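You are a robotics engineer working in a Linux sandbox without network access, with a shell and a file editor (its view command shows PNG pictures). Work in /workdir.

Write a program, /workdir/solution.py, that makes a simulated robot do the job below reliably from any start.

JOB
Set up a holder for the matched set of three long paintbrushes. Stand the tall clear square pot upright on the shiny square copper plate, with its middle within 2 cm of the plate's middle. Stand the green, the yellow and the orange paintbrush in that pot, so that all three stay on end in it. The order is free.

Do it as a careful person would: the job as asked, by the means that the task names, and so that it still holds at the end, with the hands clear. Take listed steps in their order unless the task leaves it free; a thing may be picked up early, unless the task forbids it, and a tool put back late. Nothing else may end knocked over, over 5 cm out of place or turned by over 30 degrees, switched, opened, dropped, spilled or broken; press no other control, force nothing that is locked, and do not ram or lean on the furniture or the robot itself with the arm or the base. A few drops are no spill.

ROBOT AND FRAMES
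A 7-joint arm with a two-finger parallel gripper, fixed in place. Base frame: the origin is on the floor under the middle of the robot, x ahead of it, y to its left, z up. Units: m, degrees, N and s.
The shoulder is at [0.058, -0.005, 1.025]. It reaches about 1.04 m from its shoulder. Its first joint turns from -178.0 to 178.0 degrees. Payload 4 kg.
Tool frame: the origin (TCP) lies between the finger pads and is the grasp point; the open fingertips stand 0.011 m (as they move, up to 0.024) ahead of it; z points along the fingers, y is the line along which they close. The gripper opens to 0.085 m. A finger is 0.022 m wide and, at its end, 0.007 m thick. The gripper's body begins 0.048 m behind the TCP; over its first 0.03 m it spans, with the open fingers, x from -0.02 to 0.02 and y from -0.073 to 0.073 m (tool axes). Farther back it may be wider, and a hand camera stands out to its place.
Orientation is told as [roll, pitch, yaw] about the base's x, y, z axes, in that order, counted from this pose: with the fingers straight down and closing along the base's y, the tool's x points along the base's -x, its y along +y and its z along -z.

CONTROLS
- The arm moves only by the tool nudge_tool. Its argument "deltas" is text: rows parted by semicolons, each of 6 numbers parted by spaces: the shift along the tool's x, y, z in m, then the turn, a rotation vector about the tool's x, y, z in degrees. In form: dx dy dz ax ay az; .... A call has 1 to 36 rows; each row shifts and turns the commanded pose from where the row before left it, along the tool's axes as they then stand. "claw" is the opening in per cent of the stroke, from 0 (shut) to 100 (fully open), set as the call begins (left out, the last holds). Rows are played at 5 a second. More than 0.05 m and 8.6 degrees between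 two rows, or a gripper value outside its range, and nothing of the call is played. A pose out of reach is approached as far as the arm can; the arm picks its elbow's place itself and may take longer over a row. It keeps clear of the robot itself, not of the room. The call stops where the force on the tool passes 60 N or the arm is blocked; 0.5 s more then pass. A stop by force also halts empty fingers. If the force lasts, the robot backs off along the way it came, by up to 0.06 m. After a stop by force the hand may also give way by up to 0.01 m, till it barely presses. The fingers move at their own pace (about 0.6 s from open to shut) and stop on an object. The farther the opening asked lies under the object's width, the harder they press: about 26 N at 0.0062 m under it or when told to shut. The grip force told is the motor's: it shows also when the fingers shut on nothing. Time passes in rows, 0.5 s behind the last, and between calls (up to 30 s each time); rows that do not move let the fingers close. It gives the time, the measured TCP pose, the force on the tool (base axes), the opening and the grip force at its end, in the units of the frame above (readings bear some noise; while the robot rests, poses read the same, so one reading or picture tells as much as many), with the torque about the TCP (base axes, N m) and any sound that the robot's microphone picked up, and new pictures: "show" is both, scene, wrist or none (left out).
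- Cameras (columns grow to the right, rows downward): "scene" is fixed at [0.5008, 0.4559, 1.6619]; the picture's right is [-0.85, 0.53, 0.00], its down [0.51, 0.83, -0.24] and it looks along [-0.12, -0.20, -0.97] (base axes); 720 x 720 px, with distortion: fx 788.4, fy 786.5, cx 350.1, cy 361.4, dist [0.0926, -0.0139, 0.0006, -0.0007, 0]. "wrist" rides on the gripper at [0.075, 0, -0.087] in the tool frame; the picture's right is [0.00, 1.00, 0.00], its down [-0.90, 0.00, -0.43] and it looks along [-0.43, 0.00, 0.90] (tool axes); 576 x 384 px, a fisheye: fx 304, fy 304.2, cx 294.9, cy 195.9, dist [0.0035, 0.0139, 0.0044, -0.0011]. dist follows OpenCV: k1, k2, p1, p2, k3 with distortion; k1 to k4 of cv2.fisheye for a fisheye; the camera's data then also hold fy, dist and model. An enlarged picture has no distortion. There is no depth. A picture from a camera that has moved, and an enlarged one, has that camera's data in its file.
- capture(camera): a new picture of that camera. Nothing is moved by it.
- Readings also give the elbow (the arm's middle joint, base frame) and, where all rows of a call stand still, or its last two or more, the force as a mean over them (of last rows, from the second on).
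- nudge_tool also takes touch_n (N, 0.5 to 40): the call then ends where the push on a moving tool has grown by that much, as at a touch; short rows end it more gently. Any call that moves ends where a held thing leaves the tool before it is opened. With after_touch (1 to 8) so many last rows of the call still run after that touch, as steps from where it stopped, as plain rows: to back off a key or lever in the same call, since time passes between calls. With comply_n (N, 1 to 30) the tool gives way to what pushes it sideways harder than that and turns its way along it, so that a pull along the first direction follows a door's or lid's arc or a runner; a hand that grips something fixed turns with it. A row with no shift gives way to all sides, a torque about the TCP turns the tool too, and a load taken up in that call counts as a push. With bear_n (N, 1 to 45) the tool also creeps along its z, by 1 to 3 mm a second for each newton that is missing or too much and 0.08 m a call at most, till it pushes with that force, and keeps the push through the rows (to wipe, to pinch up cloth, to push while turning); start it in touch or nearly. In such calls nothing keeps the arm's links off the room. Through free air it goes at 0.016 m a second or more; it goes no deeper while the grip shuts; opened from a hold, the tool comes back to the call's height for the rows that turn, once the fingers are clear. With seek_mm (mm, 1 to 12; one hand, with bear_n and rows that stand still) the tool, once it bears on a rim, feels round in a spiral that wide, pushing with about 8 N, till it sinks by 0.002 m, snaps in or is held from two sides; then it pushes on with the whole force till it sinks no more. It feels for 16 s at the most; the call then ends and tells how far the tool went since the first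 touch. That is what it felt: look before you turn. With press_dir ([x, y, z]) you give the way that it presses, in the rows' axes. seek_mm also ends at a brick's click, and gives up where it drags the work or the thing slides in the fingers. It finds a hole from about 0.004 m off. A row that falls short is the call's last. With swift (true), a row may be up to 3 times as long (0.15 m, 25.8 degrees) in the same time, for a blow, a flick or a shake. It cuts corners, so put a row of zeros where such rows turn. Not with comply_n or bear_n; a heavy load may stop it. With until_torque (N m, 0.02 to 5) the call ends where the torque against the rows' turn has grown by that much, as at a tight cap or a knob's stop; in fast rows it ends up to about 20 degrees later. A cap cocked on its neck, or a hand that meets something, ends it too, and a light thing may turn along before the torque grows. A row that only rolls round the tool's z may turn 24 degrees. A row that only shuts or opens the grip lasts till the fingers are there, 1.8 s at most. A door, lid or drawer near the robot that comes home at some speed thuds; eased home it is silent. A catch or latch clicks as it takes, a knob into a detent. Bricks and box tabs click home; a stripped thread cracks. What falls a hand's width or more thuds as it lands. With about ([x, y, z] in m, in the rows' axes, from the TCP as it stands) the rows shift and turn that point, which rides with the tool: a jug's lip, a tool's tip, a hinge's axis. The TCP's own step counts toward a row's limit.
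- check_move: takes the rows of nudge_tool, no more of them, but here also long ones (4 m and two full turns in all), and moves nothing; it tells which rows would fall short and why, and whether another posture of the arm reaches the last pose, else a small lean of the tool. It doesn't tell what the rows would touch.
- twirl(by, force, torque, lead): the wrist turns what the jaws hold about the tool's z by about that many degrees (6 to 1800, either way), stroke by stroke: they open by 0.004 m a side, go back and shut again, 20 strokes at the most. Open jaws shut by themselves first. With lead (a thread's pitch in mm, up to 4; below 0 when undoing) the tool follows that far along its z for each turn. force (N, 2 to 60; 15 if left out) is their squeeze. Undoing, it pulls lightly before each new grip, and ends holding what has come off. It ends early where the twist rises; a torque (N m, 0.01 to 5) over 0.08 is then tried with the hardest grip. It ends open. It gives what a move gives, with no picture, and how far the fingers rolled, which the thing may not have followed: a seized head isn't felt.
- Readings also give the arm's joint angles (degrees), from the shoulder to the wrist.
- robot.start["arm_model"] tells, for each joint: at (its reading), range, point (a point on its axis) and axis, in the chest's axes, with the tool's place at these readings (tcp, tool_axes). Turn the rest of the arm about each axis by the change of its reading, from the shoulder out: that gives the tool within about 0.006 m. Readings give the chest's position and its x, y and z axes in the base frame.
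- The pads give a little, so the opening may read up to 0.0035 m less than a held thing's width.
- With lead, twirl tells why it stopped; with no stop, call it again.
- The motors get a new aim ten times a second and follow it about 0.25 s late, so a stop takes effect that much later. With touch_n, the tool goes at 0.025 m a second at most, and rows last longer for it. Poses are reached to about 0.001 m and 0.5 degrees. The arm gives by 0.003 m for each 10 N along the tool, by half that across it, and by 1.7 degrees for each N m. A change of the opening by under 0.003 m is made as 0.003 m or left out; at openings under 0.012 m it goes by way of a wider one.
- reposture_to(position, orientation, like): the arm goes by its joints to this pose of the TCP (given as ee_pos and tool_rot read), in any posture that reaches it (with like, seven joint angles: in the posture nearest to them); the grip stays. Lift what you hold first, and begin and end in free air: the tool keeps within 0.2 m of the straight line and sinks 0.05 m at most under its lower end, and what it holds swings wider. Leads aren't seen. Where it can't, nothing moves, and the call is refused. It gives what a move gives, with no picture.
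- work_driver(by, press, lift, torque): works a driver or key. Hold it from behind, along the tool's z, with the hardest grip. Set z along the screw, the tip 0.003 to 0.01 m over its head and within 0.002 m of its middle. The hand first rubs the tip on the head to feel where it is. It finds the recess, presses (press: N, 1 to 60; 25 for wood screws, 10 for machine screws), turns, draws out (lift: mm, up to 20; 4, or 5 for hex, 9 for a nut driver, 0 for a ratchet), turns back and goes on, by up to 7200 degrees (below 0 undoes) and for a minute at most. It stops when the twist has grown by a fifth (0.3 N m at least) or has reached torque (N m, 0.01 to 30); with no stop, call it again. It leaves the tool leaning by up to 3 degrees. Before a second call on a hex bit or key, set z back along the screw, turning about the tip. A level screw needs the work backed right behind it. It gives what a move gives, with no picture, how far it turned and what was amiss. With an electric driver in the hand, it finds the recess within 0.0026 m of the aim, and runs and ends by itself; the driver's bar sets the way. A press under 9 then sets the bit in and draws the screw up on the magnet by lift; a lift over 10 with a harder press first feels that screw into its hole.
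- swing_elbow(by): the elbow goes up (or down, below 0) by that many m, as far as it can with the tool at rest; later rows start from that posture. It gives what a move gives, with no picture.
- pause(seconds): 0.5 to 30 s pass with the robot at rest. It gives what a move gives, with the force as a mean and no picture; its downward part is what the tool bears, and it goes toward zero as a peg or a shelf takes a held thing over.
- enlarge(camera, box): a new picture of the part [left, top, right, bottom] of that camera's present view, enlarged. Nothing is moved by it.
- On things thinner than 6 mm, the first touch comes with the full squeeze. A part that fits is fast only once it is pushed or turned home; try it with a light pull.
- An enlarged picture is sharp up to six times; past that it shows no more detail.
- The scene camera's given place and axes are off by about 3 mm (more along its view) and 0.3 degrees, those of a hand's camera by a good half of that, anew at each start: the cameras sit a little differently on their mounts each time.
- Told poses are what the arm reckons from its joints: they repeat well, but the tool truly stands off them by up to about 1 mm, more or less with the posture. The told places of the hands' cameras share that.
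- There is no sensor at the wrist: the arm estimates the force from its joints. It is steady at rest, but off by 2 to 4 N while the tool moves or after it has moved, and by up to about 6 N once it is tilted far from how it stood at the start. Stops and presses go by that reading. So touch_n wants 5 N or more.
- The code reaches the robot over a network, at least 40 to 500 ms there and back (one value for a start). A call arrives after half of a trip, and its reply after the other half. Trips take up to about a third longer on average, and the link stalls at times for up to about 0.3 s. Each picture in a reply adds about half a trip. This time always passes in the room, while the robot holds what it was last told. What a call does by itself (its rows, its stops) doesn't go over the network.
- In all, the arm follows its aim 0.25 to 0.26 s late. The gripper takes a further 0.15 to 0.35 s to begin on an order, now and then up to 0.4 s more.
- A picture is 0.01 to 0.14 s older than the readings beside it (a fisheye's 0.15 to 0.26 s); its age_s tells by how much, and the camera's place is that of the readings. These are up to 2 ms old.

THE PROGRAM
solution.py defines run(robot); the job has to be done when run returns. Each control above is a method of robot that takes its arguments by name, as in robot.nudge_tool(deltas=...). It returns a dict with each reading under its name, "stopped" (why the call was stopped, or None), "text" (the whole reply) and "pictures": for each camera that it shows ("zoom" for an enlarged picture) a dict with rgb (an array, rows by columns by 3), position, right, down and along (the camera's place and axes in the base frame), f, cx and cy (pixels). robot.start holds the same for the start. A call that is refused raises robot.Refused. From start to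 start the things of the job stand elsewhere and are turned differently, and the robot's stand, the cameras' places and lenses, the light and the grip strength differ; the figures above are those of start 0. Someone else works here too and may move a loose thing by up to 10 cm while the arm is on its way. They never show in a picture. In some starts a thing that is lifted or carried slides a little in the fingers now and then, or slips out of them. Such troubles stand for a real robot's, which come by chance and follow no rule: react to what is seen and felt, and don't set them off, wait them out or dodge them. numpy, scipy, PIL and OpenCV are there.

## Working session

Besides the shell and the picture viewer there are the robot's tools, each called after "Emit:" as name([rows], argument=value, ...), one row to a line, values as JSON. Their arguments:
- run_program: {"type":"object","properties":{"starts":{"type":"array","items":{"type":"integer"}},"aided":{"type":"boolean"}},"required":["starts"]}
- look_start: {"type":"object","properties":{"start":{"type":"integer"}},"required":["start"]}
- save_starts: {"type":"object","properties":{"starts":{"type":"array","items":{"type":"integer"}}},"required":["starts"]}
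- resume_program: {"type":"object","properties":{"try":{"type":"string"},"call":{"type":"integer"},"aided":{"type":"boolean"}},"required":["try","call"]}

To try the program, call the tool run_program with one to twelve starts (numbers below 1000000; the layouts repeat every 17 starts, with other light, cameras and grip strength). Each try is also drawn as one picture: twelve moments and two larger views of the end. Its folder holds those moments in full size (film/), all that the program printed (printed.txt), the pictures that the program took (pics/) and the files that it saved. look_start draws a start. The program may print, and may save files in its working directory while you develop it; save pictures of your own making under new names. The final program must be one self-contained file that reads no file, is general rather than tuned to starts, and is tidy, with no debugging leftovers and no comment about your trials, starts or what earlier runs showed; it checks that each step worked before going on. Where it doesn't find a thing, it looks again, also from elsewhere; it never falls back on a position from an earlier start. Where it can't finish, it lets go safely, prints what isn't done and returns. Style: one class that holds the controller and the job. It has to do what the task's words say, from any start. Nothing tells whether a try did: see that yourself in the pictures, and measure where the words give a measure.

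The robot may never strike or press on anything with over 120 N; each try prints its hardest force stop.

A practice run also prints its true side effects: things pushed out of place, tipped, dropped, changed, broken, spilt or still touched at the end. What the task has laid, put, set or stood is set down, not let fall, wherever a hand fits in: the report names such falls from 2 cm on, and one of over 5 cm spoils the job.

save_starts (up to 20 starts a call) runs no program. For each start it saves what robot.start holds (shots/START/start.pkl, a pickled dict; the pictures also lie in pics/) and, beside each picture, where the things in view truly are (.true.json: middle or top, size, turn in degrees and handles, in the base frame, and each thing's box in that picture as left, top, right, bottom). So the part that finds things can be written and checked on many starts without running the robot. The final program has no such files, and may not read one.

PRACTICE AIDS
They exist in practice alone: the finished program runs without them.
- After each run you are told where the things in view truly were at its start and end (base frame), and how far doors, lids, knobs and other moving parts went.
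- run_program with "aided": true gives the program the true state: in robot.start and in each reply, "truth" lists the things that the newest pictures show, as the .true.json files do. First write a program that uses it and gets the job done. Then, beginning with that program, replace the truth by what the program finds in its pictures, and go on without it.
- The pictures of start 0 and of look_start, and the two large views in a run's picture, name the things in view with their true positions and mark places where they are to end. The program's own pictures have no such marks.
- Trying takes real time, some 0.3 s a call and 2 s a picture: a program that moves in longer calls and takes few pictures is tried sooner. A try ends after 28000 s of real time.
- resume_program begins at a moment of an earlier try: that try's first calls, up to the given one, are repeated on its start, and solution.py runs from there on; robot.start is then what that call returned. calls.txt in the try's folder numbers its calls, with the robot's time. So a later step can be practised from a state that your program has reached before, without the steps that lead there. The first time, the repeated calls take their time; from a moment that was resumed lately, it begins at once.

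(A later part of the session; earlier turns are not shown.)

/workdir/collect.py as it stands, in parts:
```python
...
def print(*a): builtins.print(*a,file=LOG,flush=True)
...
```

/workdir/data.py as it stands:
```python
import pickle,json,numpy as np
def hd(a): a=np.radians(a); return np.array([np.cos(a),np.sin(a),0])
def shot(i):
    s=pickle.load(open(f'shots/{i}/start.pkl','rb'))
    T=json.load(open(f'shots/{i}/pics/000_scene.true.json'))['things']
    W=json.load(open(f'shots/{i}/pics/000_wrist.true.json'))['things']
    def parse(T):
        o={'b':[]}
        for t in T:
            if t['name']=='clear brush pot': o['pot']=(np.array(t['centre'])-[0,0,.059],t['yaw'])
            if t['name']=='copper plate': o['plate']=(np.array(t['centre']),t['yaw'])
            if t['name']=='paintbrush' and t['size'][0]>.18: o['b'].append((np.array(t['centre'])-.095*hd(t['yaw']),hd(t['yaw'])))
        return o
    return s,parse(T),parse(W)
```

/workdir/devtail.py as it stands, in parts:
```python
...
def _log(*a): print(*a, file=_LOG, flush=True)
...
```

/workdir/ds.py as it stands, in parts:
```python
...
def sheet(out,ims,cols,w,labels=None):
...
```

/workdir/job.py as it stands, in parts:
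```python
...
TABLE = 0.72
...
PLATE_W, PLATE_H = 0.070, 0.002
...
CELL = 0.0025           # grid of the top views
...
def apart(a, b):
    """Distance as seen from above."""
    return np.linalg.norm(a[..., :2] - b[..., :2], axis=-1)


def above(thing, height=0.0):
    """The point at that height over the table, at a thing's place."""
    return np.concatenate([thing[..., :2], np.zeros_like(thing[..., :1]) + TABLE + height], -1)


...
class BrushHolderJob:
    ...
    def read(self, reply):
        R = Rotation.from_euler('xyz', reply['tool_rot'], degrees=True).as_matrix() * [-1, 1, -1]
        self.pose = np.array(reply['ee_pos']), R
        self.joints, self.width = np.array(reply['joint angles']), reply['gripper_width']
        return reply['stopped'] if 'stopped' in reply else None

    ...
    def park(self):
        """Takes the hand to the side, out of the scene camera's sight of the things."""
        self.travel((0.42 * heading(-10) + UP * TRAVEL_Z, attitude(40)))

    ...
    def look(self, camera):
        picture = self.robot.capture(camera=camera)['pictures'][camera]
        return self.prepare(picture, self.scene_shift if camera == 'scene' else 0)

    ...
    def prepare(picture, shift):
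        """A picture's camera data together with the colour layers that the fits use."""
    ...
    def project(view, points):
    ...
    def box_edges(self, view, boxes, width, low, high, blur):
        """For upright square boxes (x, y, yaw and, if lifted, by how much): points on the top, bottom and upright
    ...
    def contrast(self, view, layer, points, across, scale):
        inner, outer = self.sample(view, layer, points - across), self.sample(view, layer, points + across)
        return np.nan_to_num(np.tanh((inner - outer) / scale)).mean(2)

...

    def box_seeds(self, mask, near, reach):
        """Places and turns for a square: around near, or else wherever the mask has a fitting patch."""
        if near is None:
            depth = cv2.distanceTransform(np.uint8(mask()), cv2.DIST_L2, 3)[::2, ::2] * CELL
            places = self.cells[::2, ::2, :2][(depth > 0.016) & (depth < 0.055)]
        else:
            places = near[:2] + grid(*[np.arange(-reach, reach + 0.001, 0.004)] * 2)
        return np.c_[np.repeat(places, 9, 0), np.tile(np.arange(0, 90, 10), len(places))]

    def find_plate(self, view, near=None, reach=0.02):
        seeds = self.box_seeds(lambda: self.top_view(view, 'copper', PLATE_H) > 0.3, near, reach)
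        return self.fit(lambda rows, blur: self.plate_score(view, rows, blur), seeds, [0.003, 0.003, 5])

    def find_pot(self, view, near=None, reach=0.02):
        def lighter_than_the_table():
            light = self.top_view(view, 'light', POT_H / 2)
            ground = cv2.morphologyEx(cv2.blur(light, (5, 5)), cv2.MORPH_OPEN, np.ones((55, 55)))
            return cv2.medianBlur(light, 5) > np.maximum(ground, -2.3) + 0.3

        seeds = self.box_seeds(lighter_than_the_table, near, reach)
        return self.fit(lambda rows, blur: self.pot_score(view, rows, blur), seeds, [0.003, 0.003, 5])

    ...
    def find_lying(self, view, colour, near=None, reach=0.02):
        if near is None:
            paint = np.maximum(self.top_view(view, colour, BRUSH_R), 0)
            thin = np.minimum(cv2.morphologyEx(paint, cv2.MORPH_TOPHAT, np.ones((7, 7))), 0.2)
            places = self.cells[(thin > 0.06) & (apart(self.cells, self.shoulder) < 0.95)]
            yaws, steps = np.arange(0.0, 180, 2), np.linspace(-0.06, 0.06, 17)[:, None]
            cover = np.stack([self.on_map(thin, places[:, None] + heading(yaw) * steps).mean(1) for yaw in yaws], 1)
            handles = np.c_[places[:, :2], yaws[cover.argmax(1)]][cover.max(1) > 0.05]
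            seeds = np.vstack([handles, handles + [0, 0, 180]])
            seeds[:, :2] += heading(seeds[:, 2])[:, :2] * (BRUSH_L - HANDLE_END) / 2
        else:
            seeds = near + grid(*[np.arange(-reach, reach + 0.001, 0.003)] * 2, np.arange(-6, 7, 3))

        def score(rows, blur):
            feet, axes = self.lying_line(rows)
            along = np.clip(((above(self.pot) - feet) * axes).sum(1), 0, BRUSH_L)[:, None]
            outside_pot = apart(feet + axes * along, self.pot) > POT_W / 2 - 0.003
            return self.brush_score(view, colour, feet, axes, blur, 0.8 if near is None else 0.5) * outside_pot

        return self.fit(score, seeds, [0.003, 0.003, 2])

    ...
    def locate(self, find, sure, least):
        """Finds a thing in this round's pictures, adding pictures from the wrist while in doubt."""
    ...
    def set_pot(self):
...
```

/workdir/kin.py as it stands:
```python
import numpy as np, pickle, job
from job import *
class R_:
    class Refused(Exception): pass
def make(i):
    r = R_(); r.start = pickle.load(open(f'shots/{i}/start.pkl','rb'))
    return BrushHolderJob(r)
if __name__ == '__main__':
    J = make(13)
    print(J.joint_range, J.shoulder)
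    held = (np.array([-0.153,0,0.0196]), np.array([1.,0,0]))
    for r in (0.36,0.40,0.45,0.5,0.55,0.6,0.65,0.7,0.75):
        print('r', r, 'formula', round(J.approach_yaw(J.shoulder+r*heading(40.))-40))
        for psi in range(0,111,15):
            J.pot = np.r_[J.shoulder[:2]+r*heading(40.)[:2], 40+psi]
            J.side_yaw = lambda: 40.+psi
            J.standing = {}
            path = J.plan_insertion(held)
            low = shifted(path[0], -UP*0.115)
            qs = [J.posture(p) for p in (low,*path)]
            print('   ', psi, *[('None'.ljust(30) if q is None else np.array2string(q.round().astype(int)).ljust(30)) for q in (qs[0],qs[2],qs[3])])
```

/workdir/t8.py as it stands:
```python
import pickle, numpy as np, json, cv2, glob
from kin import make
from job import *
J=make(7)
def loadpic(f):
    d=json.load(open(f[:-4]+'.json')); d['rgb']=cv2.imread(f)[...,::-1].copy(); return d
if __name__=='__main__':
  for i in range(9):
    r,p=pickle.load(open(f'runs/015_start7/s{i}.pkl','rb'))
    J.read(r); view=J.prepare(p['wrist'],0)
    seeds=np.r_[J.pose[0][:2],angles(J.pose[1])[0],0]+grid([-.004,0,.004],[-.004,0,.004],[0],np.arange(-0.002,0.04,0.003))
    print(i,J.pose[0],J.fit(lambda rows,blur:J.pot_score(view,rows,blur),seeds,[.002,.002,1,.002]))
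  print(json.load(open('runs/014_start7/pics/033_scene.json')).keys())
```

View /workdir/runs/019_start16/film.png

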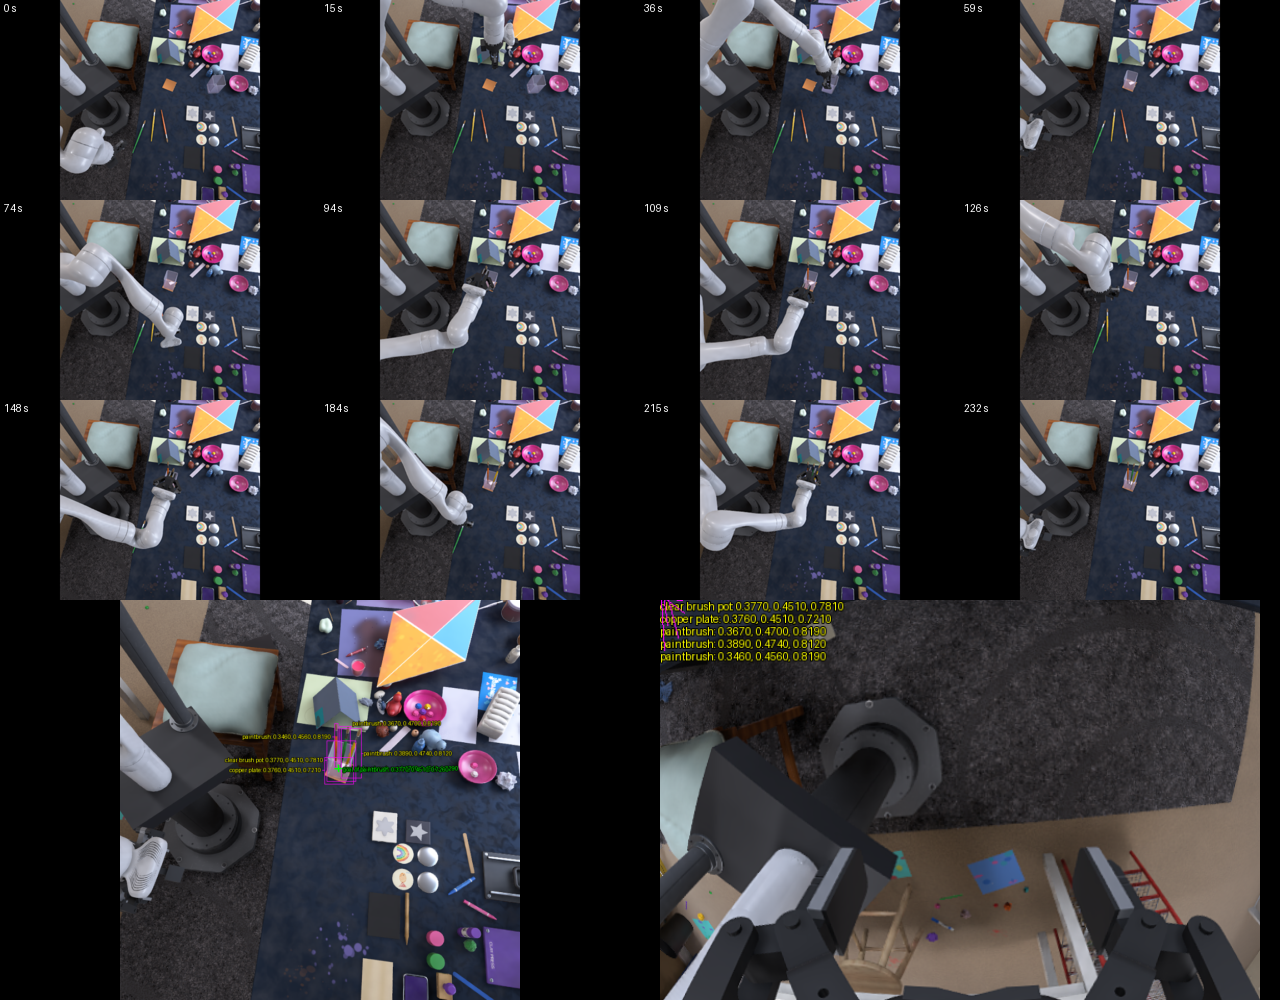

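```bash
cd /workdir && grep -E "find_ends|SETBACK|choose_brush|find_standing|feel" runs/019_start16/log.txt | cut -c1-140; ls runs/019_start16/pics/*.png | tr '\n' ' ' | sed 's#runs/019_start16/pics/##g'; for s in 15 22 20; do echo; echo == $s; grep -E "find_ends|SETBACK" runs/019_start$s/log.txt | cut -c1-140; done
```

```text
    feel [] 0.0011 0.0s
    feel [0.0015] 0.0068 0.0s
    choose_brush_grasp ['orange'] ((0.1530, 0, 0), True) 0.0s
    feel [] 0.0013 0.0s
    feel [0.002] 0.0008 0.0s
    find_ends ['orange'] [0.166 0.04 ] 0.0s
    find_ends ['orange'] [0.165 0.04 ] 0.0s
    feel [] 0.0014 0.0s
    feel [0.002] 0.0061 0.0s
    find_standing ['orange'] (([0.3699 0.4427 0.726 ], [-0.2338  0.1491  0.9608]), 0.7432) 0.2s
    choose_brush_grasp ['yellow'] ((0.1530, 0, 0), True) 0.0s
    feel [] 0.0008 0.0s
    feel [0.002] 0.0007 0.0s
    find_ends ['yellow'] [0.165 0.039] 0.0s
    find_ends ['yellow'] [0.163 0.04 ] 0.0s
    feel [] 0.0010 0.0s
    feel [0.002] 0.0041 0.0s
    find_standing ['yellow'] (([0.4034 0.4427 0.726 ], [-0.141   0.3543  0.9245]), 0.9370) 0.2s
    find_standing ['orange'] (([0.3687 0.4433 0.726 ], [-0.2222  0.1417  0.9646]), 0.7374) 0.2s
    choose_brush_grasp ['green'] ((0.1530, 0, 0), True) 0.0s
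    feel [] 0.0002 0.0s
    feel [0.002] 0.0005 0.0s
    find_ends ['green'] [0.165 0.041] 0.0s
    find_ends ['green'] [0.165 0.042] 0.0s
    feel [] 0.0014 0.0s
    feel [0.002] 0.0066 0.0s
    find_standing ['green'] (([0.3894 0.4389 0.726 ], [-0.2036  0.2911  0.9348]), 0.6730) 0.2s
    find_standing ['yellow'] (([0.4041 0.4396 0.726 ], [-0.1524  0.383   0.9111]), 0.9457) 0.2s
    find_standing ['orange'] (([0.3748 0.4391 0.726 ], [-0.2718  0.1731  0.9467]), 0.7395) 0.2s
000_scene.png 000_wrist.png 005_scene.png 010_wrist.png 015_wrist.png 019_wrist.png 021_wrist.png 025_wrist.png 027_wrist.png 029_wrist.png 031_wrist.png 034_wrist.png 036_wrist.png 038_wrist.png 043_wrist.png 049_scene.png 054_wrist.png 061_wrist.png 064_wrist.png 071_scene.png 072_wrist.png 082_wrist.png 087_scene.png 092_wrist.png 099_wrist.png 101_wrist.png 107_scene.png 108_wrist.png 118_wrist.png 122_scene.png 126_wrist.png 133_wrist.png 135_wrist.png 141_scene.png 142_wrist.png 151_wrist.png 156_scene.png 
== 15
SETBACK the orange brush is no longer between the fingers
    find_ends ['orange'] [0.171 0.003] 0.0s
    find_ends ['orange'] [0.164 0.038] 0.0s
    find_ends ['orange'] [0.164 0.038] 0.0s
    find_ends ['yellow'] [0.165 0.038] 0.0s
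    find_ends ['yellow'] [0.164 0.037] 0.0s
    find_ends ['green'] [0.164 0.037] 0.0s
    find_ends ['green'] [0.165 0.038] 0.0s

== 22
SETBACK the green brush is no longer between the fingers
    find_ends ['yellow'] [0.166 0.038] 0.0s
    find_ends ['yellow'] [0.167 0.038] 0.0s
    find_ends ['green'] [0.167 0.039] 0.0s
    find_ends ['green'] [0.166 0.039] 0.0s
    find_ends ['orange'] [0.168 0.039] 0.0s
    find_ends ['orange'] [0.167 0.038] 0.0s

== 20
    find_ends ['green'] [0.167 0.044] 0.0s
    find_ends ['green'] [0.166 0.044] 0.0s
    find_ends ['orange'] [ 0.167 -0.001] 0.0s
    find_ends ['orange'] [0.166 0.044] 0.0s
    find_ends ['orange'] [0.165 0.043] 0.0s
    find_ends ['yellow'] [0.166 0.043] 0.0s
    find_ends ['yellow'] [0.167 0.043] 0.0s
```

```bash
cd /workdir && python3 - <<'EOF'
import cv2,ds
from t8 import loadpic
ims=[loadpic(f'runs/019_start16/pics/{n}_wrist.png')['rgb'][90:384,200:390] for n in ('072','082','118','151')]
ds.sheet('v/a.png',ims,4,450)
EOF
grep -B3 -A8 "feel \[0.002\] 0.0061" runs/019_start16/log.txt | cut -c1-170
```

```text
t 102.4 [0.3561 0.4457 0.887 ] [131.  75.  -9.] w 0.0086 q [-14  91 -78  95  12  39  92] F [-0.3, 0.5, 3.1] 
    feel [] 0.0014 0.0s
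t 104.1 [0.3559 0.4468 0.8836] [131.  75. -10.] w 0.0086 q [-14  92 -78  96  12  39  93] F [-0.4, 0.8, 3.0] stopped in row 5: the force on the tool changed by as much as 
    feel [0.002] 0.0061 0.0s
t 105.3 [0.3568 0.4462 0.8839] [131.  75. -10.] w 0.0191 q [-14  92 -78  96  12  39  93] F [0.0, 1.8, 1.9] 
t 107.1 [0.3813 0.4047 0.8968] [131.  75. -10.] w 0.0191 q [-20  90 -79  94  12  46  93] F [-0.9, 1.8, 0.3] 
t 108.6 [0.437  0.359  0.9155] [122.  70.  -0.] w 0.0191 q [-21  84 -79  84  10  58  90] F [-0.3, 1.4, 1.0] 
t 110.4 [0.4369 0.3591 0.9155] [122.  70.  -0.] w 0.085 q [-21  84 -79  84  10  58  90] F [-0.3, 1.4, 1.0] 
    find_standing ['orange'] (([0.3699 0.4427 0.726 ], [-0.2338  0.1491  0.9608]), 0.7432) 0.2s
t 112.6 [0.4561 0.3275 1.0203] [122.  70.  -0.] w 0.085 q [-24  75 -84  79   5  68  85] F [-0.2, 0.4, 0.2] 
t 117.3 [ 0.4134 -0.0729  1.0198] [40.  0.  0.] w 0.085 q [-14   9  -2 102   0  69  52] F [1.2, 2.0, -0.1] 
t 118.6 [ 0.4139 -0.0731  1.02  ] [40. -0. -0.] w 0.085 q [-14   9  -2 101   1  70  51] F [0.8, 1.2, -0.6] 
```

View /workdir/v/a.png

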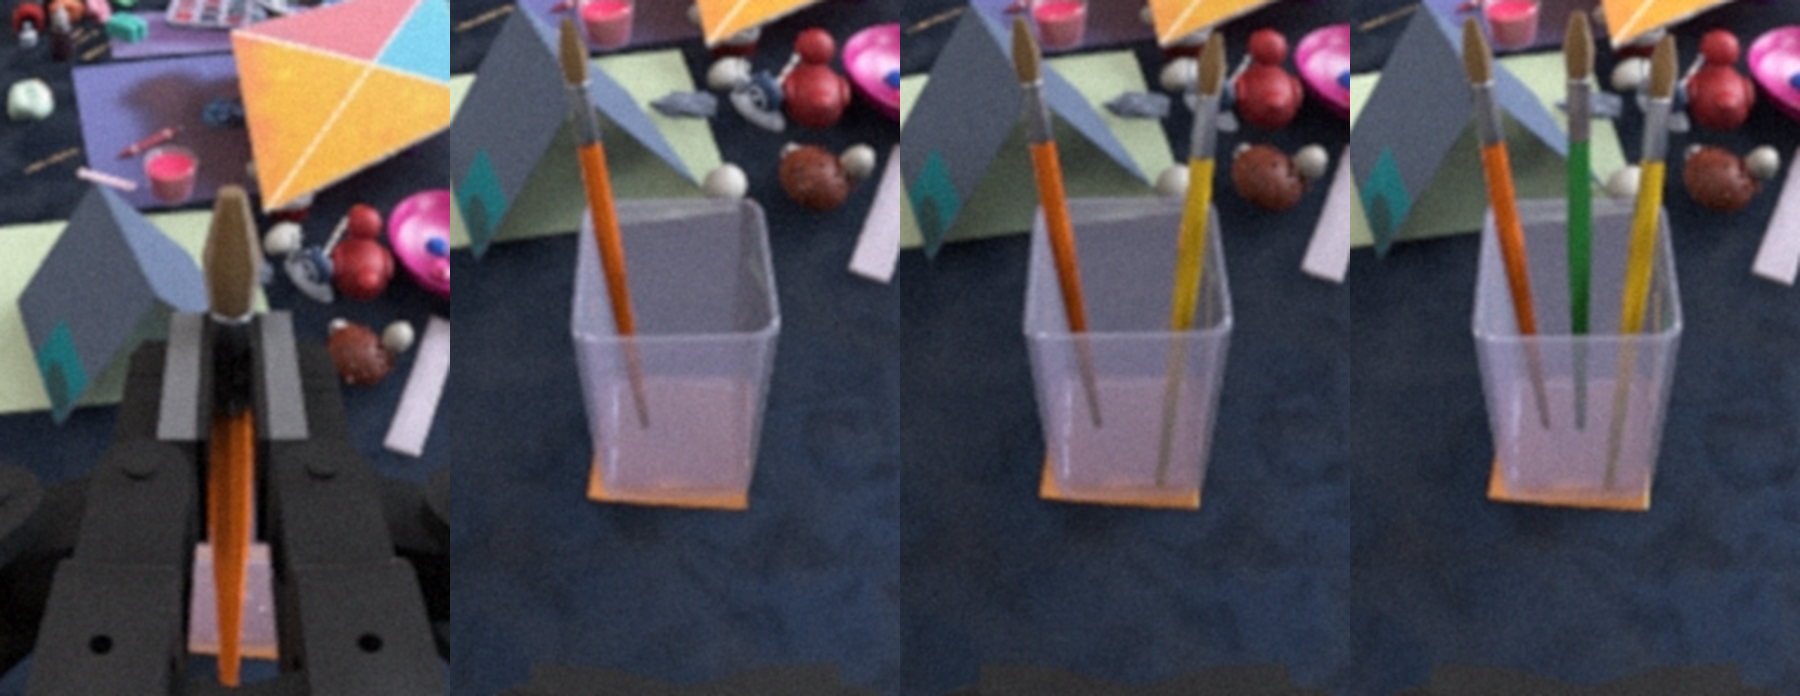

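```bash
cd /workdir && cat > hook1.py <<'EOF'

# ---- temporary fault injection: misplace the pot at first, and once more with brushes in it
_pg = BrushHolderJob.pot_grasp
def _pg2(self, yaw, tilt):
    a, b, (p, R) = _pg(self, yaw, tilt)
    return a, b, (p + getattr(self, 'bias', np.array([0.02, -0.012, 0])), R)
BrushHolderJob.pot_grasp = _pg2
_sp = BrushHolderJob.set_pot
def _sp2(self):
    _sp(self)
    self.bias = np.zeros(3)
BrushHolderJob.set_pot = _sp2
_fb = BrushHolderJob.take_brush
def _tb2(self, colour, brush):
    if len(self.standing) == 2 and not getattr(self, 'did', 0):
        self.did = 1
        self.bias = np.array([0.07, -0.05, 0])
        _log('INJECT move with brushes')
        return self.set_pot()
    return _fb(self, colour, brush)
BrushHolderJob.take_brush = _tb2
EOF
cat job.py devtail.py hook1.py > solution.py
```

```text
(no output)
```

Emit:
run_program(starts=[17,28])

```text
start 17: the program ran to its end; ended at 602 s after 354 calls; force stops 0; side effects: none; picture: runs/020_start17/film.png
truly, at the start (base frame, m): clear brush pot middle [0.408, 0.575, 0.779], turned -157.0 degrees; copper plate middle [0.4, 0.423, 0.721], turned -75.0 degrees; paintbrush middle [0.555, 0.175, 0.725], turned 161.0 degrees; clear pot top [0.408, 0.575, 0.724], turned -157.0 degrees; paintbrush middle [0.486, 0.341, 0.725], turned 26.0 degrees; paintbrush middle [0.644, 0.294, 0.725], turned 131.0 degrees
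truly, at the end (base frame, m): clear brush pot middle [0.399, 0.425, 0.781], turned -149.0 degrees; copper plate middle [0.4, 0.423, 0.721], turned -75.0 degrees; paintbrush middle [0.394, 0.436, 0.812], turned 120.0 degrees; clear pot top [0.399, 0.425, 0.726], turned -149.0 degrees; paintbrush middle [0.375, 0.424, 0.812], turned 138.0 degrees; paintbrush middle [0.412, 0.446, 0.812], turned 107.0 degrees
Setback: the yellow brush has shifted in the fingers.
Setback: the orange brush slipped from its grip.
Setback: the green brush is no longer between the fingers.
Setback: the green brush slipped from its grip.
Setback: the green brush slipped from its grip.
Setback: the green brush slipped from its grip.
Done: the pot stands on the plate with the three brushes in it.

start 28: the program ran to its end; ended at 698 s after 319 calls; force stops 0; side effects: none; picture: runs/020_start28/film.png
truly, at the start (base frame, m): clear brush pot middle [0.468, 0.505, 0.779], turned -24.0 degrees; copper plate middle [0.262, 0.417, 0.721], turned -89.0 degrees; paintbrush middle [0.44, 0.219, 0.725], turned -72.0 degrees; clear pot top [0.468, 0.505, 0.724], turned -24.0 degrees; paintbrush middle [0.637, 0.192, 0.725], turned -132.0 degrees; paintbrush middle [0.44, 0.374, 0.725], turned -35.0 degrees
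truly, at the end (base frame, m): clear brush pot middle [0.33, 0.369, 0.779], turned -39.0 degrees; copper plate middle [0.262, 0.417, 0.721], turned -89.0 degrees; paintbrush middle [0.335, 0.394, 0.81], turned 126.0 degrees; clear pot top [0.33, 0.369, 0.724], turned -39.0 degrees; paintbrush middle [0.637, 0.192, 0.725], turned -132.0 degrees; paintbrush middle [0.307, 0.36, 0.81], turned 156.0 degrees
Setback: the arm fell short of its goal.
Setback: the arm fell short of its goal.
Setback: the arm fell short of its goal.
Setback: the arm fell short of its goal.
Setback: the arm fell short of its goal.
Setback: the arm fell short of its goal.
Setback: the arm fell short of its goal.
Setback: the arm fell short of its goal.
Setback: the arm fell short of its goal.
Setback: the arm fell short of its goal.
Not done: the pot is not on the plate; the green brush is not in the pot; the yellow brush is not in the pot; the orange brush is not in the pot.
```

```bash
cd /workdir && grep -E "find_pot |find_plate|SETBACK|tint|INJECT|choose_pot" runs/020_start17/log.txt | cut -c1-120 | head -60; echo ======; grep -A45 INJECT runs/020_start28/log.txt | cut -c1-150 | grep -v find_pot_height | head -8; grep -n "SETBACK" runs/020_start28/log.txt | head -2; awk '/SETBACK/{exit} {a[NR]=$0} END{for(i=NR-22;i<NR;i++) print a[i]}' runs/020_start28/log.txt | cut -c1-150
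```

```text
    find_pot [] ([ 0.4127  0.5712 22.9395], 0.8741) 1.4s
    find_plate [] ([ 0.4044  0.4176 14.4504], 0.9781) 0.2s
    tint [] 0.08300614 0.0s
    find_plate [] ([ 0.4004  0.4242 13.9121], 0.9844) 0.1s
    choose_pot_grasp [] (22.9395, 0) 0.0s
    find_pot [] ([ 0.4089  0.5753 23.4342], 0.7378) 0.1s
    find_pot [0.012] ([ 0.4069  0.5738 23.3937], 0.4012) 0.1s
    find_pot [] ([ 0.4199  0.4135 30.1232], 0.7953) 0.1s
    find_pot [] ([ 0.423   0.4092 28.5281], 0.6583) 0.1s
    find_pot [] ([ 0.4203  0.4121 28.6951], 0.6587) 0.1s
    find_plate [] ([ 0.4021  0.4212 14.1777], 0.8986) 0.2s
    find_plate [] ([ 0.3996  0.4241 15.5759], 0.7664) 0.1s
    choose_pot_grasp [] (28.6951, 0) 0.0s
    find_pot [] ([ 0.4197  0.4133 31.1741], 0.8074) 0.1s
    find_pot [0.012] ([ 0.4184  0.4116 31.0769], 0.5346) 0.1s
    find_pot [] ([ 0.3989  0.426  31.4961], 0.7968) 0.1s
    find_pot [] ([ 0.3999  0.4245 30.5685], 0.6385) 0.1s
    find_pot [] ([ 0.3995  0.4242 30.4911], 0.6383) 0.1s
    find_plate [] ([ 0.4021  0.4199 14.4383], 0.9221) 0.2s
    find_pot [0.11] ([ 0.3996  0.4243 31.2096], 0.5901) 0.6s
    find_pot [0.004] ([ 0.3997  0.4242 31.0297], 0.5896) 0.1s
SETBACK the yellow brush has shifted in the fingers
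    find_pot [] ([ 0.3995  0.4242 30.6569], 0.6350) 0.1s
    find_plate [] ([ 0.4021  0.4198 14.517 ], 0.9204) 0.2s
    find_pot [0.11] ([ 0.3998  0.4242 31.5083], 0.5732) 0.7s
    find_pot [0.004] ([ 0.3997  0.4242 31.5011], 0.5735) 0.1s
    find_pot [] ([ 0.3993  0.4244 30.3269], 0.5983) 0.1s
    find_pot [] ([ 0.3994  0.4243 30.2148], 0.5983) 1.3s
    find_plate [] ([ 0.1134  0.6278 43.0091], 0.5773) 0.2s
    find_plate [0.06] ([  0.4015   0.4196 108.4328], 0.8801) 0.1s
    tint [] -0.13117598 0.0s
SETBACK stopped in row 3: the held thing left the tool; the commanded pose is now the measured one
SETBACK the orange brush slipped from its grip
    find_pot [] ([ 0.3996  0.4244 30.4221], 0.5983) 0.1s
    find_pot [] ([ 0.3994  0.4243 30.3735], 0.5984) 1.2s
    find_plate [] ([ 0.1134  0.6273 41.4838], 0.5780) 0.2s
    find_plate [0.06] ([ 0.4015  0.4196 18.4439], 0.8803) 0.1s
    tint [] -0.13285322 0.0s
SETBACK the green brush is no longer between the fingers
    find_pot [] ([ 0.3995  0.4243 30.3062], 0.5993) 0.1s
    find_pot [] ([ 0.3996  0.4243 30.3564], 0.5995) 1.2s
    find_plate [] ([ 0.1135  0.6274 42.273 ], 0.5784) 0.2s
    find_plate [0.06] ([ 0.4015  0.4196 18.3015], 0.8805) 0.1s
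    tint [] -0.13375257 0.0s
    find_pot [0.11] ([ 0.3992  0.4246 29.7456], 0.6118) 0.7s
    find_pot [0.004] ([ 0.3992  0.4246 29.9755], 0.6128) 0.1s
    find_pot [] ([ 0.3995  0.4244 30.6821], 0.6068) 0.1s
    find_plate [] ([ 0.1134  0.6273 41.3669], 0.5823) 0.2s
    find_plate [0.06] ([ 0.4015  0.42   17.9995], 0.8472) 0.1s
    tint [] -0.1365429 0.0s
INJECT move with brushes
    find_plate [] ([ 0.4017  0.425  13.2944], 0.5875) 0.0s
    choose_pot_grasp [] (120.6821, 0) 0.0s
    find_pot [] ([ 0.3986  0.4258 30.0406], 0.8074) 0.1s
    find_pot [0.012] ([ 0.3999  0.4243 31.276 ], 0.5438) 0.1s
    find_pot [] ([ 0.471   0.3769 30.8106], 0.6207) 0.1s
    find_pot [] ([ 0.4733  0.3747 30.5447], 0.8172) 0.1s
    find_pot [] ([ 0.4717  0.3751 30.6563], 0.8172) 0.1s
    find_plate [] ([ 0.399   0.4205 14.6785], 0.9108) 0.2s
    tint [] 0.074997954 0.0s
======
INJECT move with brushes
t 272.8 [ 0.4145 -0.073   1.02  ] [40.  0. -0.] w 0.0852 q [-13   9  -2 102   0  69  51] F [-0.8, -0.9, -1.8] 
t 277.1 [0.2619 0.4174 1.0202] [64.  5. -0.] w 0.0852 q [62 19 -2 88  1 68 -1] F [1.5, 0.2, 0.0] 
t 279.0 [0.2613 0.4166 0.9497] [64.  5.  0.] w 0.0852 q [62 23 -3 97  1 56 -1] F [0.2, -0.8, 1.3] 
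    find_plate [] ([0.2612 0.4176 0.2799], 0.6982) 0.0s
    choose_pot_grasp [] (143.1749, 0) 0.0s
t 281.3 [0.26   0.413  1.0203] [64.  5.  0.] w 0.0852 q [61 18 -4 89  1 67 -1] F [-0.9, 0.0, -1.2] 
t 286.4 [0.2607 0.4183 1.0201] [143.   0.  -0.] w 0.0852 q [64 22  1 83  0 74 79] F [-1.0, -1.0, 0.2] 
233:SETBACK the arm fell short of its goal
254:SETBACK the arm fell short of its goal
    feel [0.0015] 0.0021 0.0s
t 317.9 [0.3311 0.3679 0.8122] [141.   0.   0.] w 0.0848 q [ 53  37   0 102   0  41  88] F [1.1, -0.7, 0.2] 
t 319.9 [0.3305 0.3677 0.9022] [141.   0.   0.] w 0.0848 q [52 29 -1 97  1 55 87] F [-1.5, -0.7, 0.8] 
    find_pot [] ([ 0.3304  0.3685 51.0488], 0.8711) 0.1s
t 322.4 [0.3309 0.3669 1.02  ] [141.   0.   0.] w 0.0848 q [53 22 -1 84  0 74 88] F [0.1, 0.2, -0.7] 
t 326.4 [ 0.414  -0.073   1.0197] [40. -0.  0.] w 0.0848 q [-11   9   1 101   0  70  52] F [-0.5, 0.6, -0.7] 
t 327.9 [ 0.4131 -0.0727  1.0199] [40. -0.  0.] w 0.0848 q [-11   9   1 102   0  70  52] F [-0.5, 0.5, -1.3] 
    find_pot [] ([ 0.3309  0.3693 50.6127], 0.7714) 0.1s
    find_pot [] ([ 0.3312  0.3676 50.5685], 0.7723) 0.1s
    find_plate [] ([-0.1924  0.1828 51.3189], 0.4912) 0.2s
t 333.0 [0.5276 0.1871 1.0195] [110.  50.   0.] w 0.0848 q [-16  42 -24  74 -32  84 115] F [-2.8, 1.1, 0.0] 
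t 334.4 [0.5273 0.1869 1.0208] [111.  50.  -0.] w 0.0848 q [-17  42 -24  75 -32  84 116] F [-2.6, 1.3, -0.7] 
t 335.7 [0.5273 0.1869 1.0207] [111.  50.  -0.] w 0.0848 q [-17  42 -24  75 -32  84 116] F [-2.6, 1.3, -0.9] 
    find_plate [] ([-0.4318  0.7442 90.295 ], 0.5276) 0.5s
t 339.4 [ 0.5517 -0.1177  1.02  ] [76. 50. -0.] w 0.0848 q [-52  42 -24  74 -32  84 115] F [-1.9, 0.3, -1.3] 
t 340.9 [ 0.5519 -0.1178  1.0197] [76. 50. -0.] w 0.0848 q [-52  42 -24  74 -32  84 115] F [-1.7, 0.1, -1.4] 
t 342.1 [ 0.5519 -0.1178  1.0197] [76. 50. -0.] w 0.0848 q [-52  42 -24  74 -32  84 115] F [-1.7, 0.2, -1.4] 
    find_plate [] ([-0.2949  1.0207 35.0475], 0.9485) 0.2s
    tint [] 0.04238033 0.0s
t 344.3 [ 0.5519 -0.1178  1.0197] [76. 50. -0.] w 0.0848 q [-52  42 -24  74 -32  84 115] F [-1.7, 0.1, -1.4] 
t 352.5 [-0.1555  0.614   1.02  ] [109.   5.   0.] w 0.0848 q [109  48  -1  39   1  89  -1] F [0.9, -1.5, 0.0] 
t 354.3 [-0.1731  0.6648  0.9907] [109.   5.  -0.] w 0.0848 q [109  63  -1  12   1 100   0] F [-0.6, 0.3, -0.3] 
```

View /workdir/runs/020_start28/film.png

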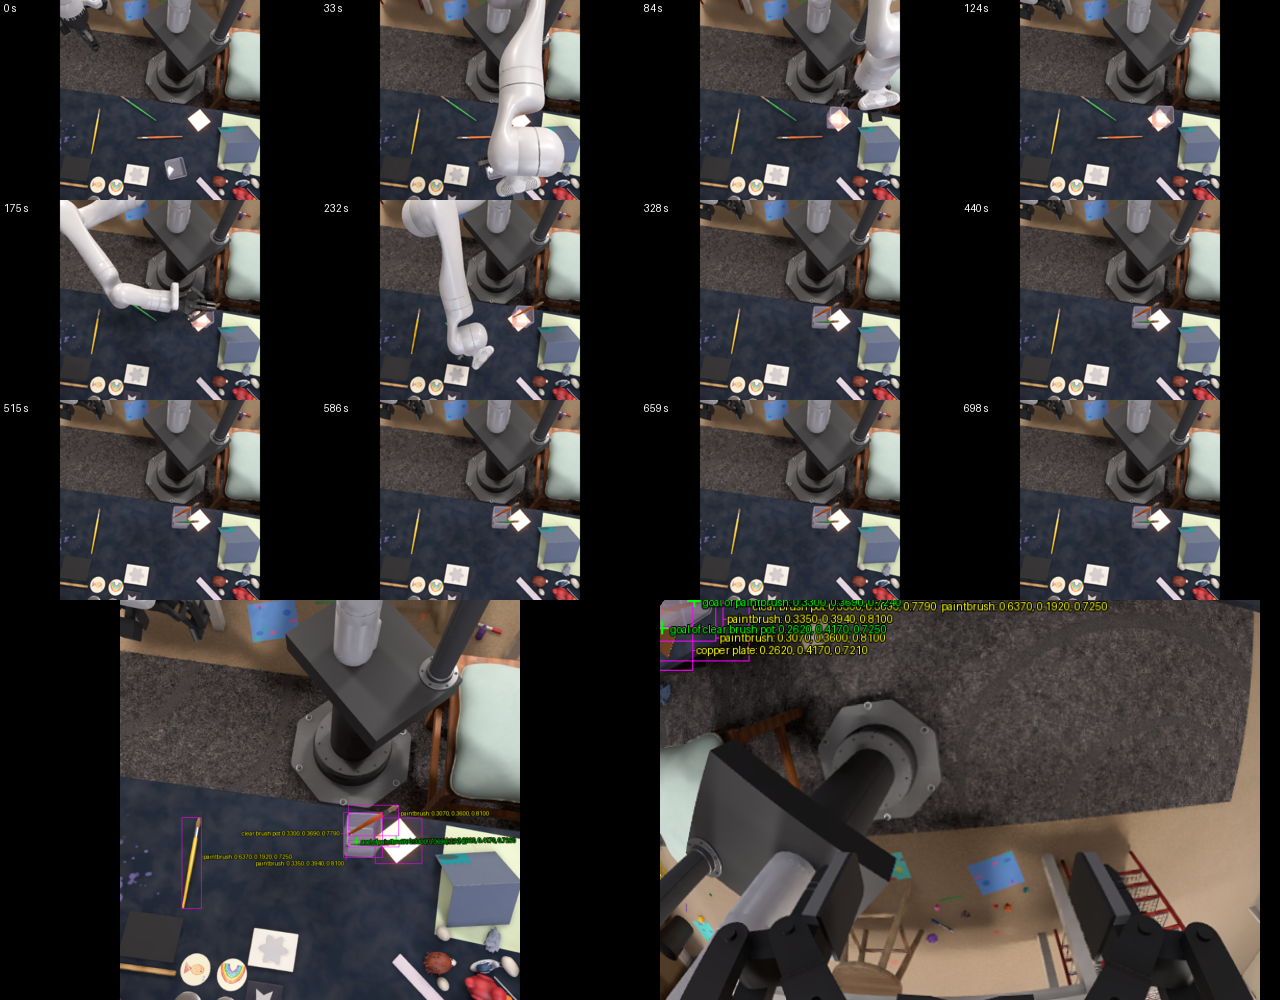

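```bash
cd /workdir && grep -E "find_plate" runs/020_start28/log.txt | head -16 | cut -c1-100; cat > t26.py <<'EOF'
from heldset import *
from kin import make
import ds
J=make(28)
files=sorted(glob.glob('runs/020_start28/pics/*.png'))
sc=[f for f in files if 'scene' in f]
i=files.index(sc[-10]); ims=[]
for f in files[2:3]+files[i:i+3]:
    v=J.prepare(loadpic(f),0); true=np.array([.262,.417,1.])
    r=J.find_plate(v,true); print(f,r,J.find_plate(v))
    c=J.project(v,above(true)[None])[0].astype(int)
    im=v['rgb'].copy()
    pts,ac,_=J.box_edges(v,r[0][None],PLATE_W,.001,.002,1)
    print(J.contrast(v,'warm',pts[:,:4],ac[:,:4],.12), v['rgb'][min(c[1],len(im)-1),min(c[0],im.shape[1]-1)])
    ims.append(im[max(c[1]-70,0):c[1]+70,max(c[0]-70,0):c[0]+70] if 'scene' in f else im)
ds.sheet('v/a.png',ims,4,470)
EOF
python3 t26.py
```

```text
    find_plate [] ([-0.1968  0.1879 51.4316], 0.4918) 0.2s
    find_plate [] ([ 0.2601  0.4176 90.9046], 0.9721) 0.5s
    find_plate [] ([0.2608 0.4179 0.7277], 0.9612) 0.1s
    find_plate [] ([0.2618 0.4151 0.2704], 0.7258) 0.2s
    find_plate [0.06] ([0.2617 0.4151 0.1314], 0.7257) 0.1s
    find_plate [] ([ 0.261   0.418  90.7863], 0.7711) 0.1s
    find_plate [] ([ 0.2625  0.4172 91.0524], 0.7017) 0.2s
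    find_plate [0.06] ([0.2625 0.4173 1.0957], 0.7014) 0.1s
    find_plate [] ([ 0.2622  0.417  91.261 ], 0.6812) 0.2s
    find_plate [0.06] ([0.2622 0.4171 1.2187], 0.6806) 0.1s
    find_plate [] ([-0.1928  0.1845 52.0348], 0.4954) 0.2s
    find_plate [0.06] ([0.2618 0.4169 1.0853], 0.6889) 0.1s
    find_plate [] ([0.2612 0.4176 0.2799], 0.6982) 0.0s
    find_plate [] ([-0.1924  0.1828 51.3189], 0.4912) 0.2s
    find_plate [] ([-0.4318  0.7442 90.295 ], 0.5276) 0.5s
    find_plate [] ([-0.2949  1.0207 35.0475], 0.9485) 0.2s
runs/020_start28/pics/004_scene.png (array([ 0.26097471,  0.4136563 , 82.03131494]), 0.3560430109500885) (array([-0.19679729,  0.18792293, 51.43159962]), 0.49177563190460205)
[[-0.03420627 -0.03356842  0.27131182  0.38413447]] [233 238 243]
runs/020_start28/pics/199_scene.png (array([0.25417643, 0.41451341, 4.46444625]), 0.3843303322792053) (array([-0.19677702,  0.18810461, 51.45193409]), 0.4911932647228241)
[[ 0.16453375 -0.02335238  0.399579    0.16828424]] [243 231 218]
runs/020_start28/pics/203_wrist.png (array([ 0.25526877,  0.41616539, 19.71346498]), 0.47295987606048584) (array([-0.4322262 ,  0.74431009, 89.37187654]), 0.5278090834617615)
[[0.29479992 0.3970727  0.698764   0.29529697]] [130 102 103]
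runs/020_start28/pics/207_wrist.png (array([ 0.2590299 ,  0.41975502, 28.56865458]), 0.5575698018074036) (array([-0.29413001,  1.01850702, 35.34346627]), 0.9482444524765015)
[[0.56542647 0.3929345  0.52093184 0.5316016 ]] [147 119 120]
```

View /workdir/v/a.png

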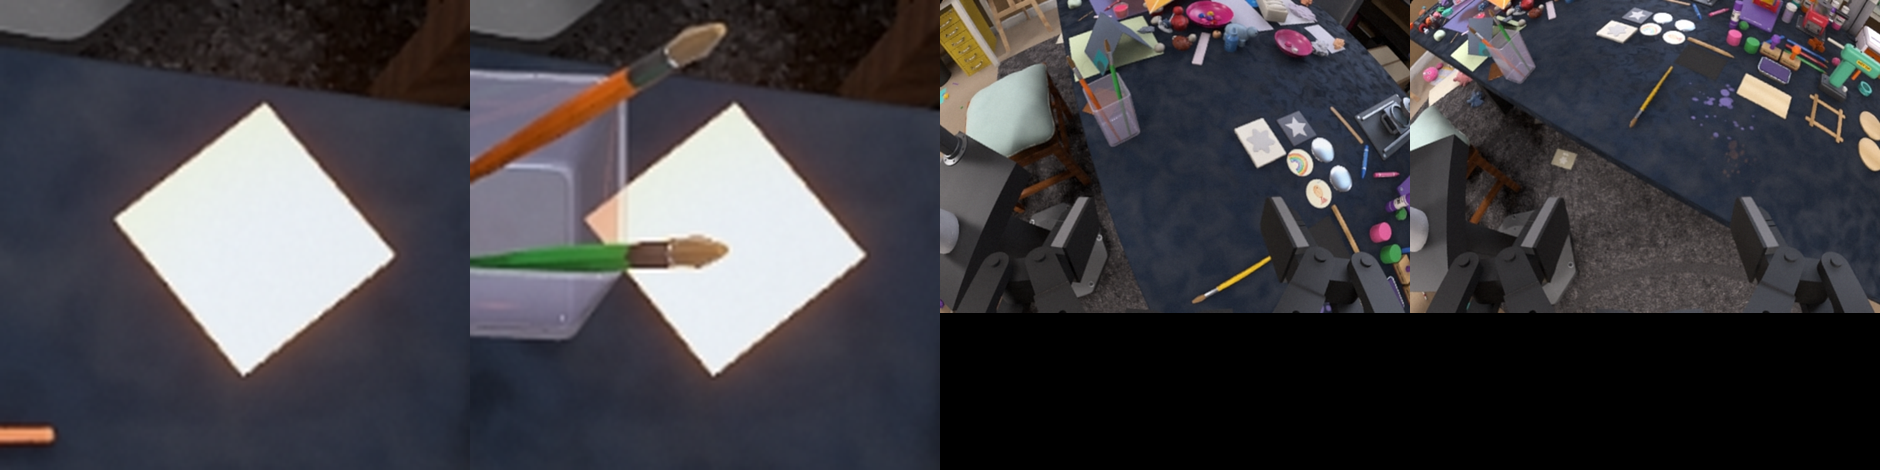

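```bash
cd /workdir && python3 - <<'EOF'
s=open('/workdir/job.py').read()
def rep(a,b):
    global s
    assert s.count(a)==1,a
    s=s.replace(a,b)
rep('''    def box_seeds(self, mask, near, reach):
        """Places and turns for a square: around near, or else wherever the mask has a fitting patch."""
        if near is None:
            depth = cv2.distanceTransform(np.uint8(mask()), cv2.DIST_L2, 3)[::2, ::2] * CELL
            places = self.cells[::2, ::2, :2][(depth > 0.016) & (depth < 0.055)]
''','''    def worth_searching(self, view):
        """The cells that are in the arm's reach and that a view shows from steeply enough."""
        eye = view['position']
        return (apart(self.cells, self.shoulder) < 0.95) & (apart(self.cells, eye) < 1.3 * (eye[2] - TABLE))

    def box_seeds(self, view, mask, near, reach):
        """Places and turns for a square: around near, or else wherever the mask has a fitting patch."""
        if near is None:
            depth = cv2.distanceTransform(np.uint8(mask()), cv2.DIST_L2, 3) * CELL
            places = self.cells[::2, ::2, :2][((depth > 0.016) & (depth < 0.055) & self.worth_searching(view))[::2, ::2]]
''')
rep("self.box_seeds(lambda: ","self.box_seeds(view, lambda: ")
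rep("self.box_seeds(lighter_than_the_table,","self.box_seeds(view, lighter_than_the_table,")
rep("(thin > 0.06) & (apart(self.cells, self.shoulder) < 0.95)]","(thin > 0.06) & self.worth_searching(view)]")
open('/workdir/job.py','w').write(s)
EOF
cat > hook2.py <<'EOF'

# ---- temporary: only take the survey pictures
def run(robot):
    J = BrushHolderJob(robot)
    J.park()
    J.views = [J.look('scene')]
    J.locate(lambda view: (None, 0.0), 1, 1)
EOF
cat job.py hook2.py > solution.py
cat > t27.py <<'EOF'
from job import *
from kin import make
from data import shot
import sys
for i in range(57):
    s,T,W=shot(i); J=make(i)
    if 'plate' not in T: continue
    v=J.prepare(s['pictures']['scene'],0)
    p,sc=J.find_plate(v); e=apart(p,T['plate'][0])
    if sc<.9 or e>.015: print(i,round(sc,2),round(e,3),round(J.find_plate(v,T['plate'][0])[1],2))
EOF
python3 t27.py
```

```text
0 0.9 0.0 0.9
11 0.89 0.006 0.89
20 0.53 0.006 0.53
27 0.88 0.009 0.88
28 0.49 0.513 0.36
43 0.87 0.004 0.87
45 0.87 0.004 0.87
47 0.53 0.705 0.47
```

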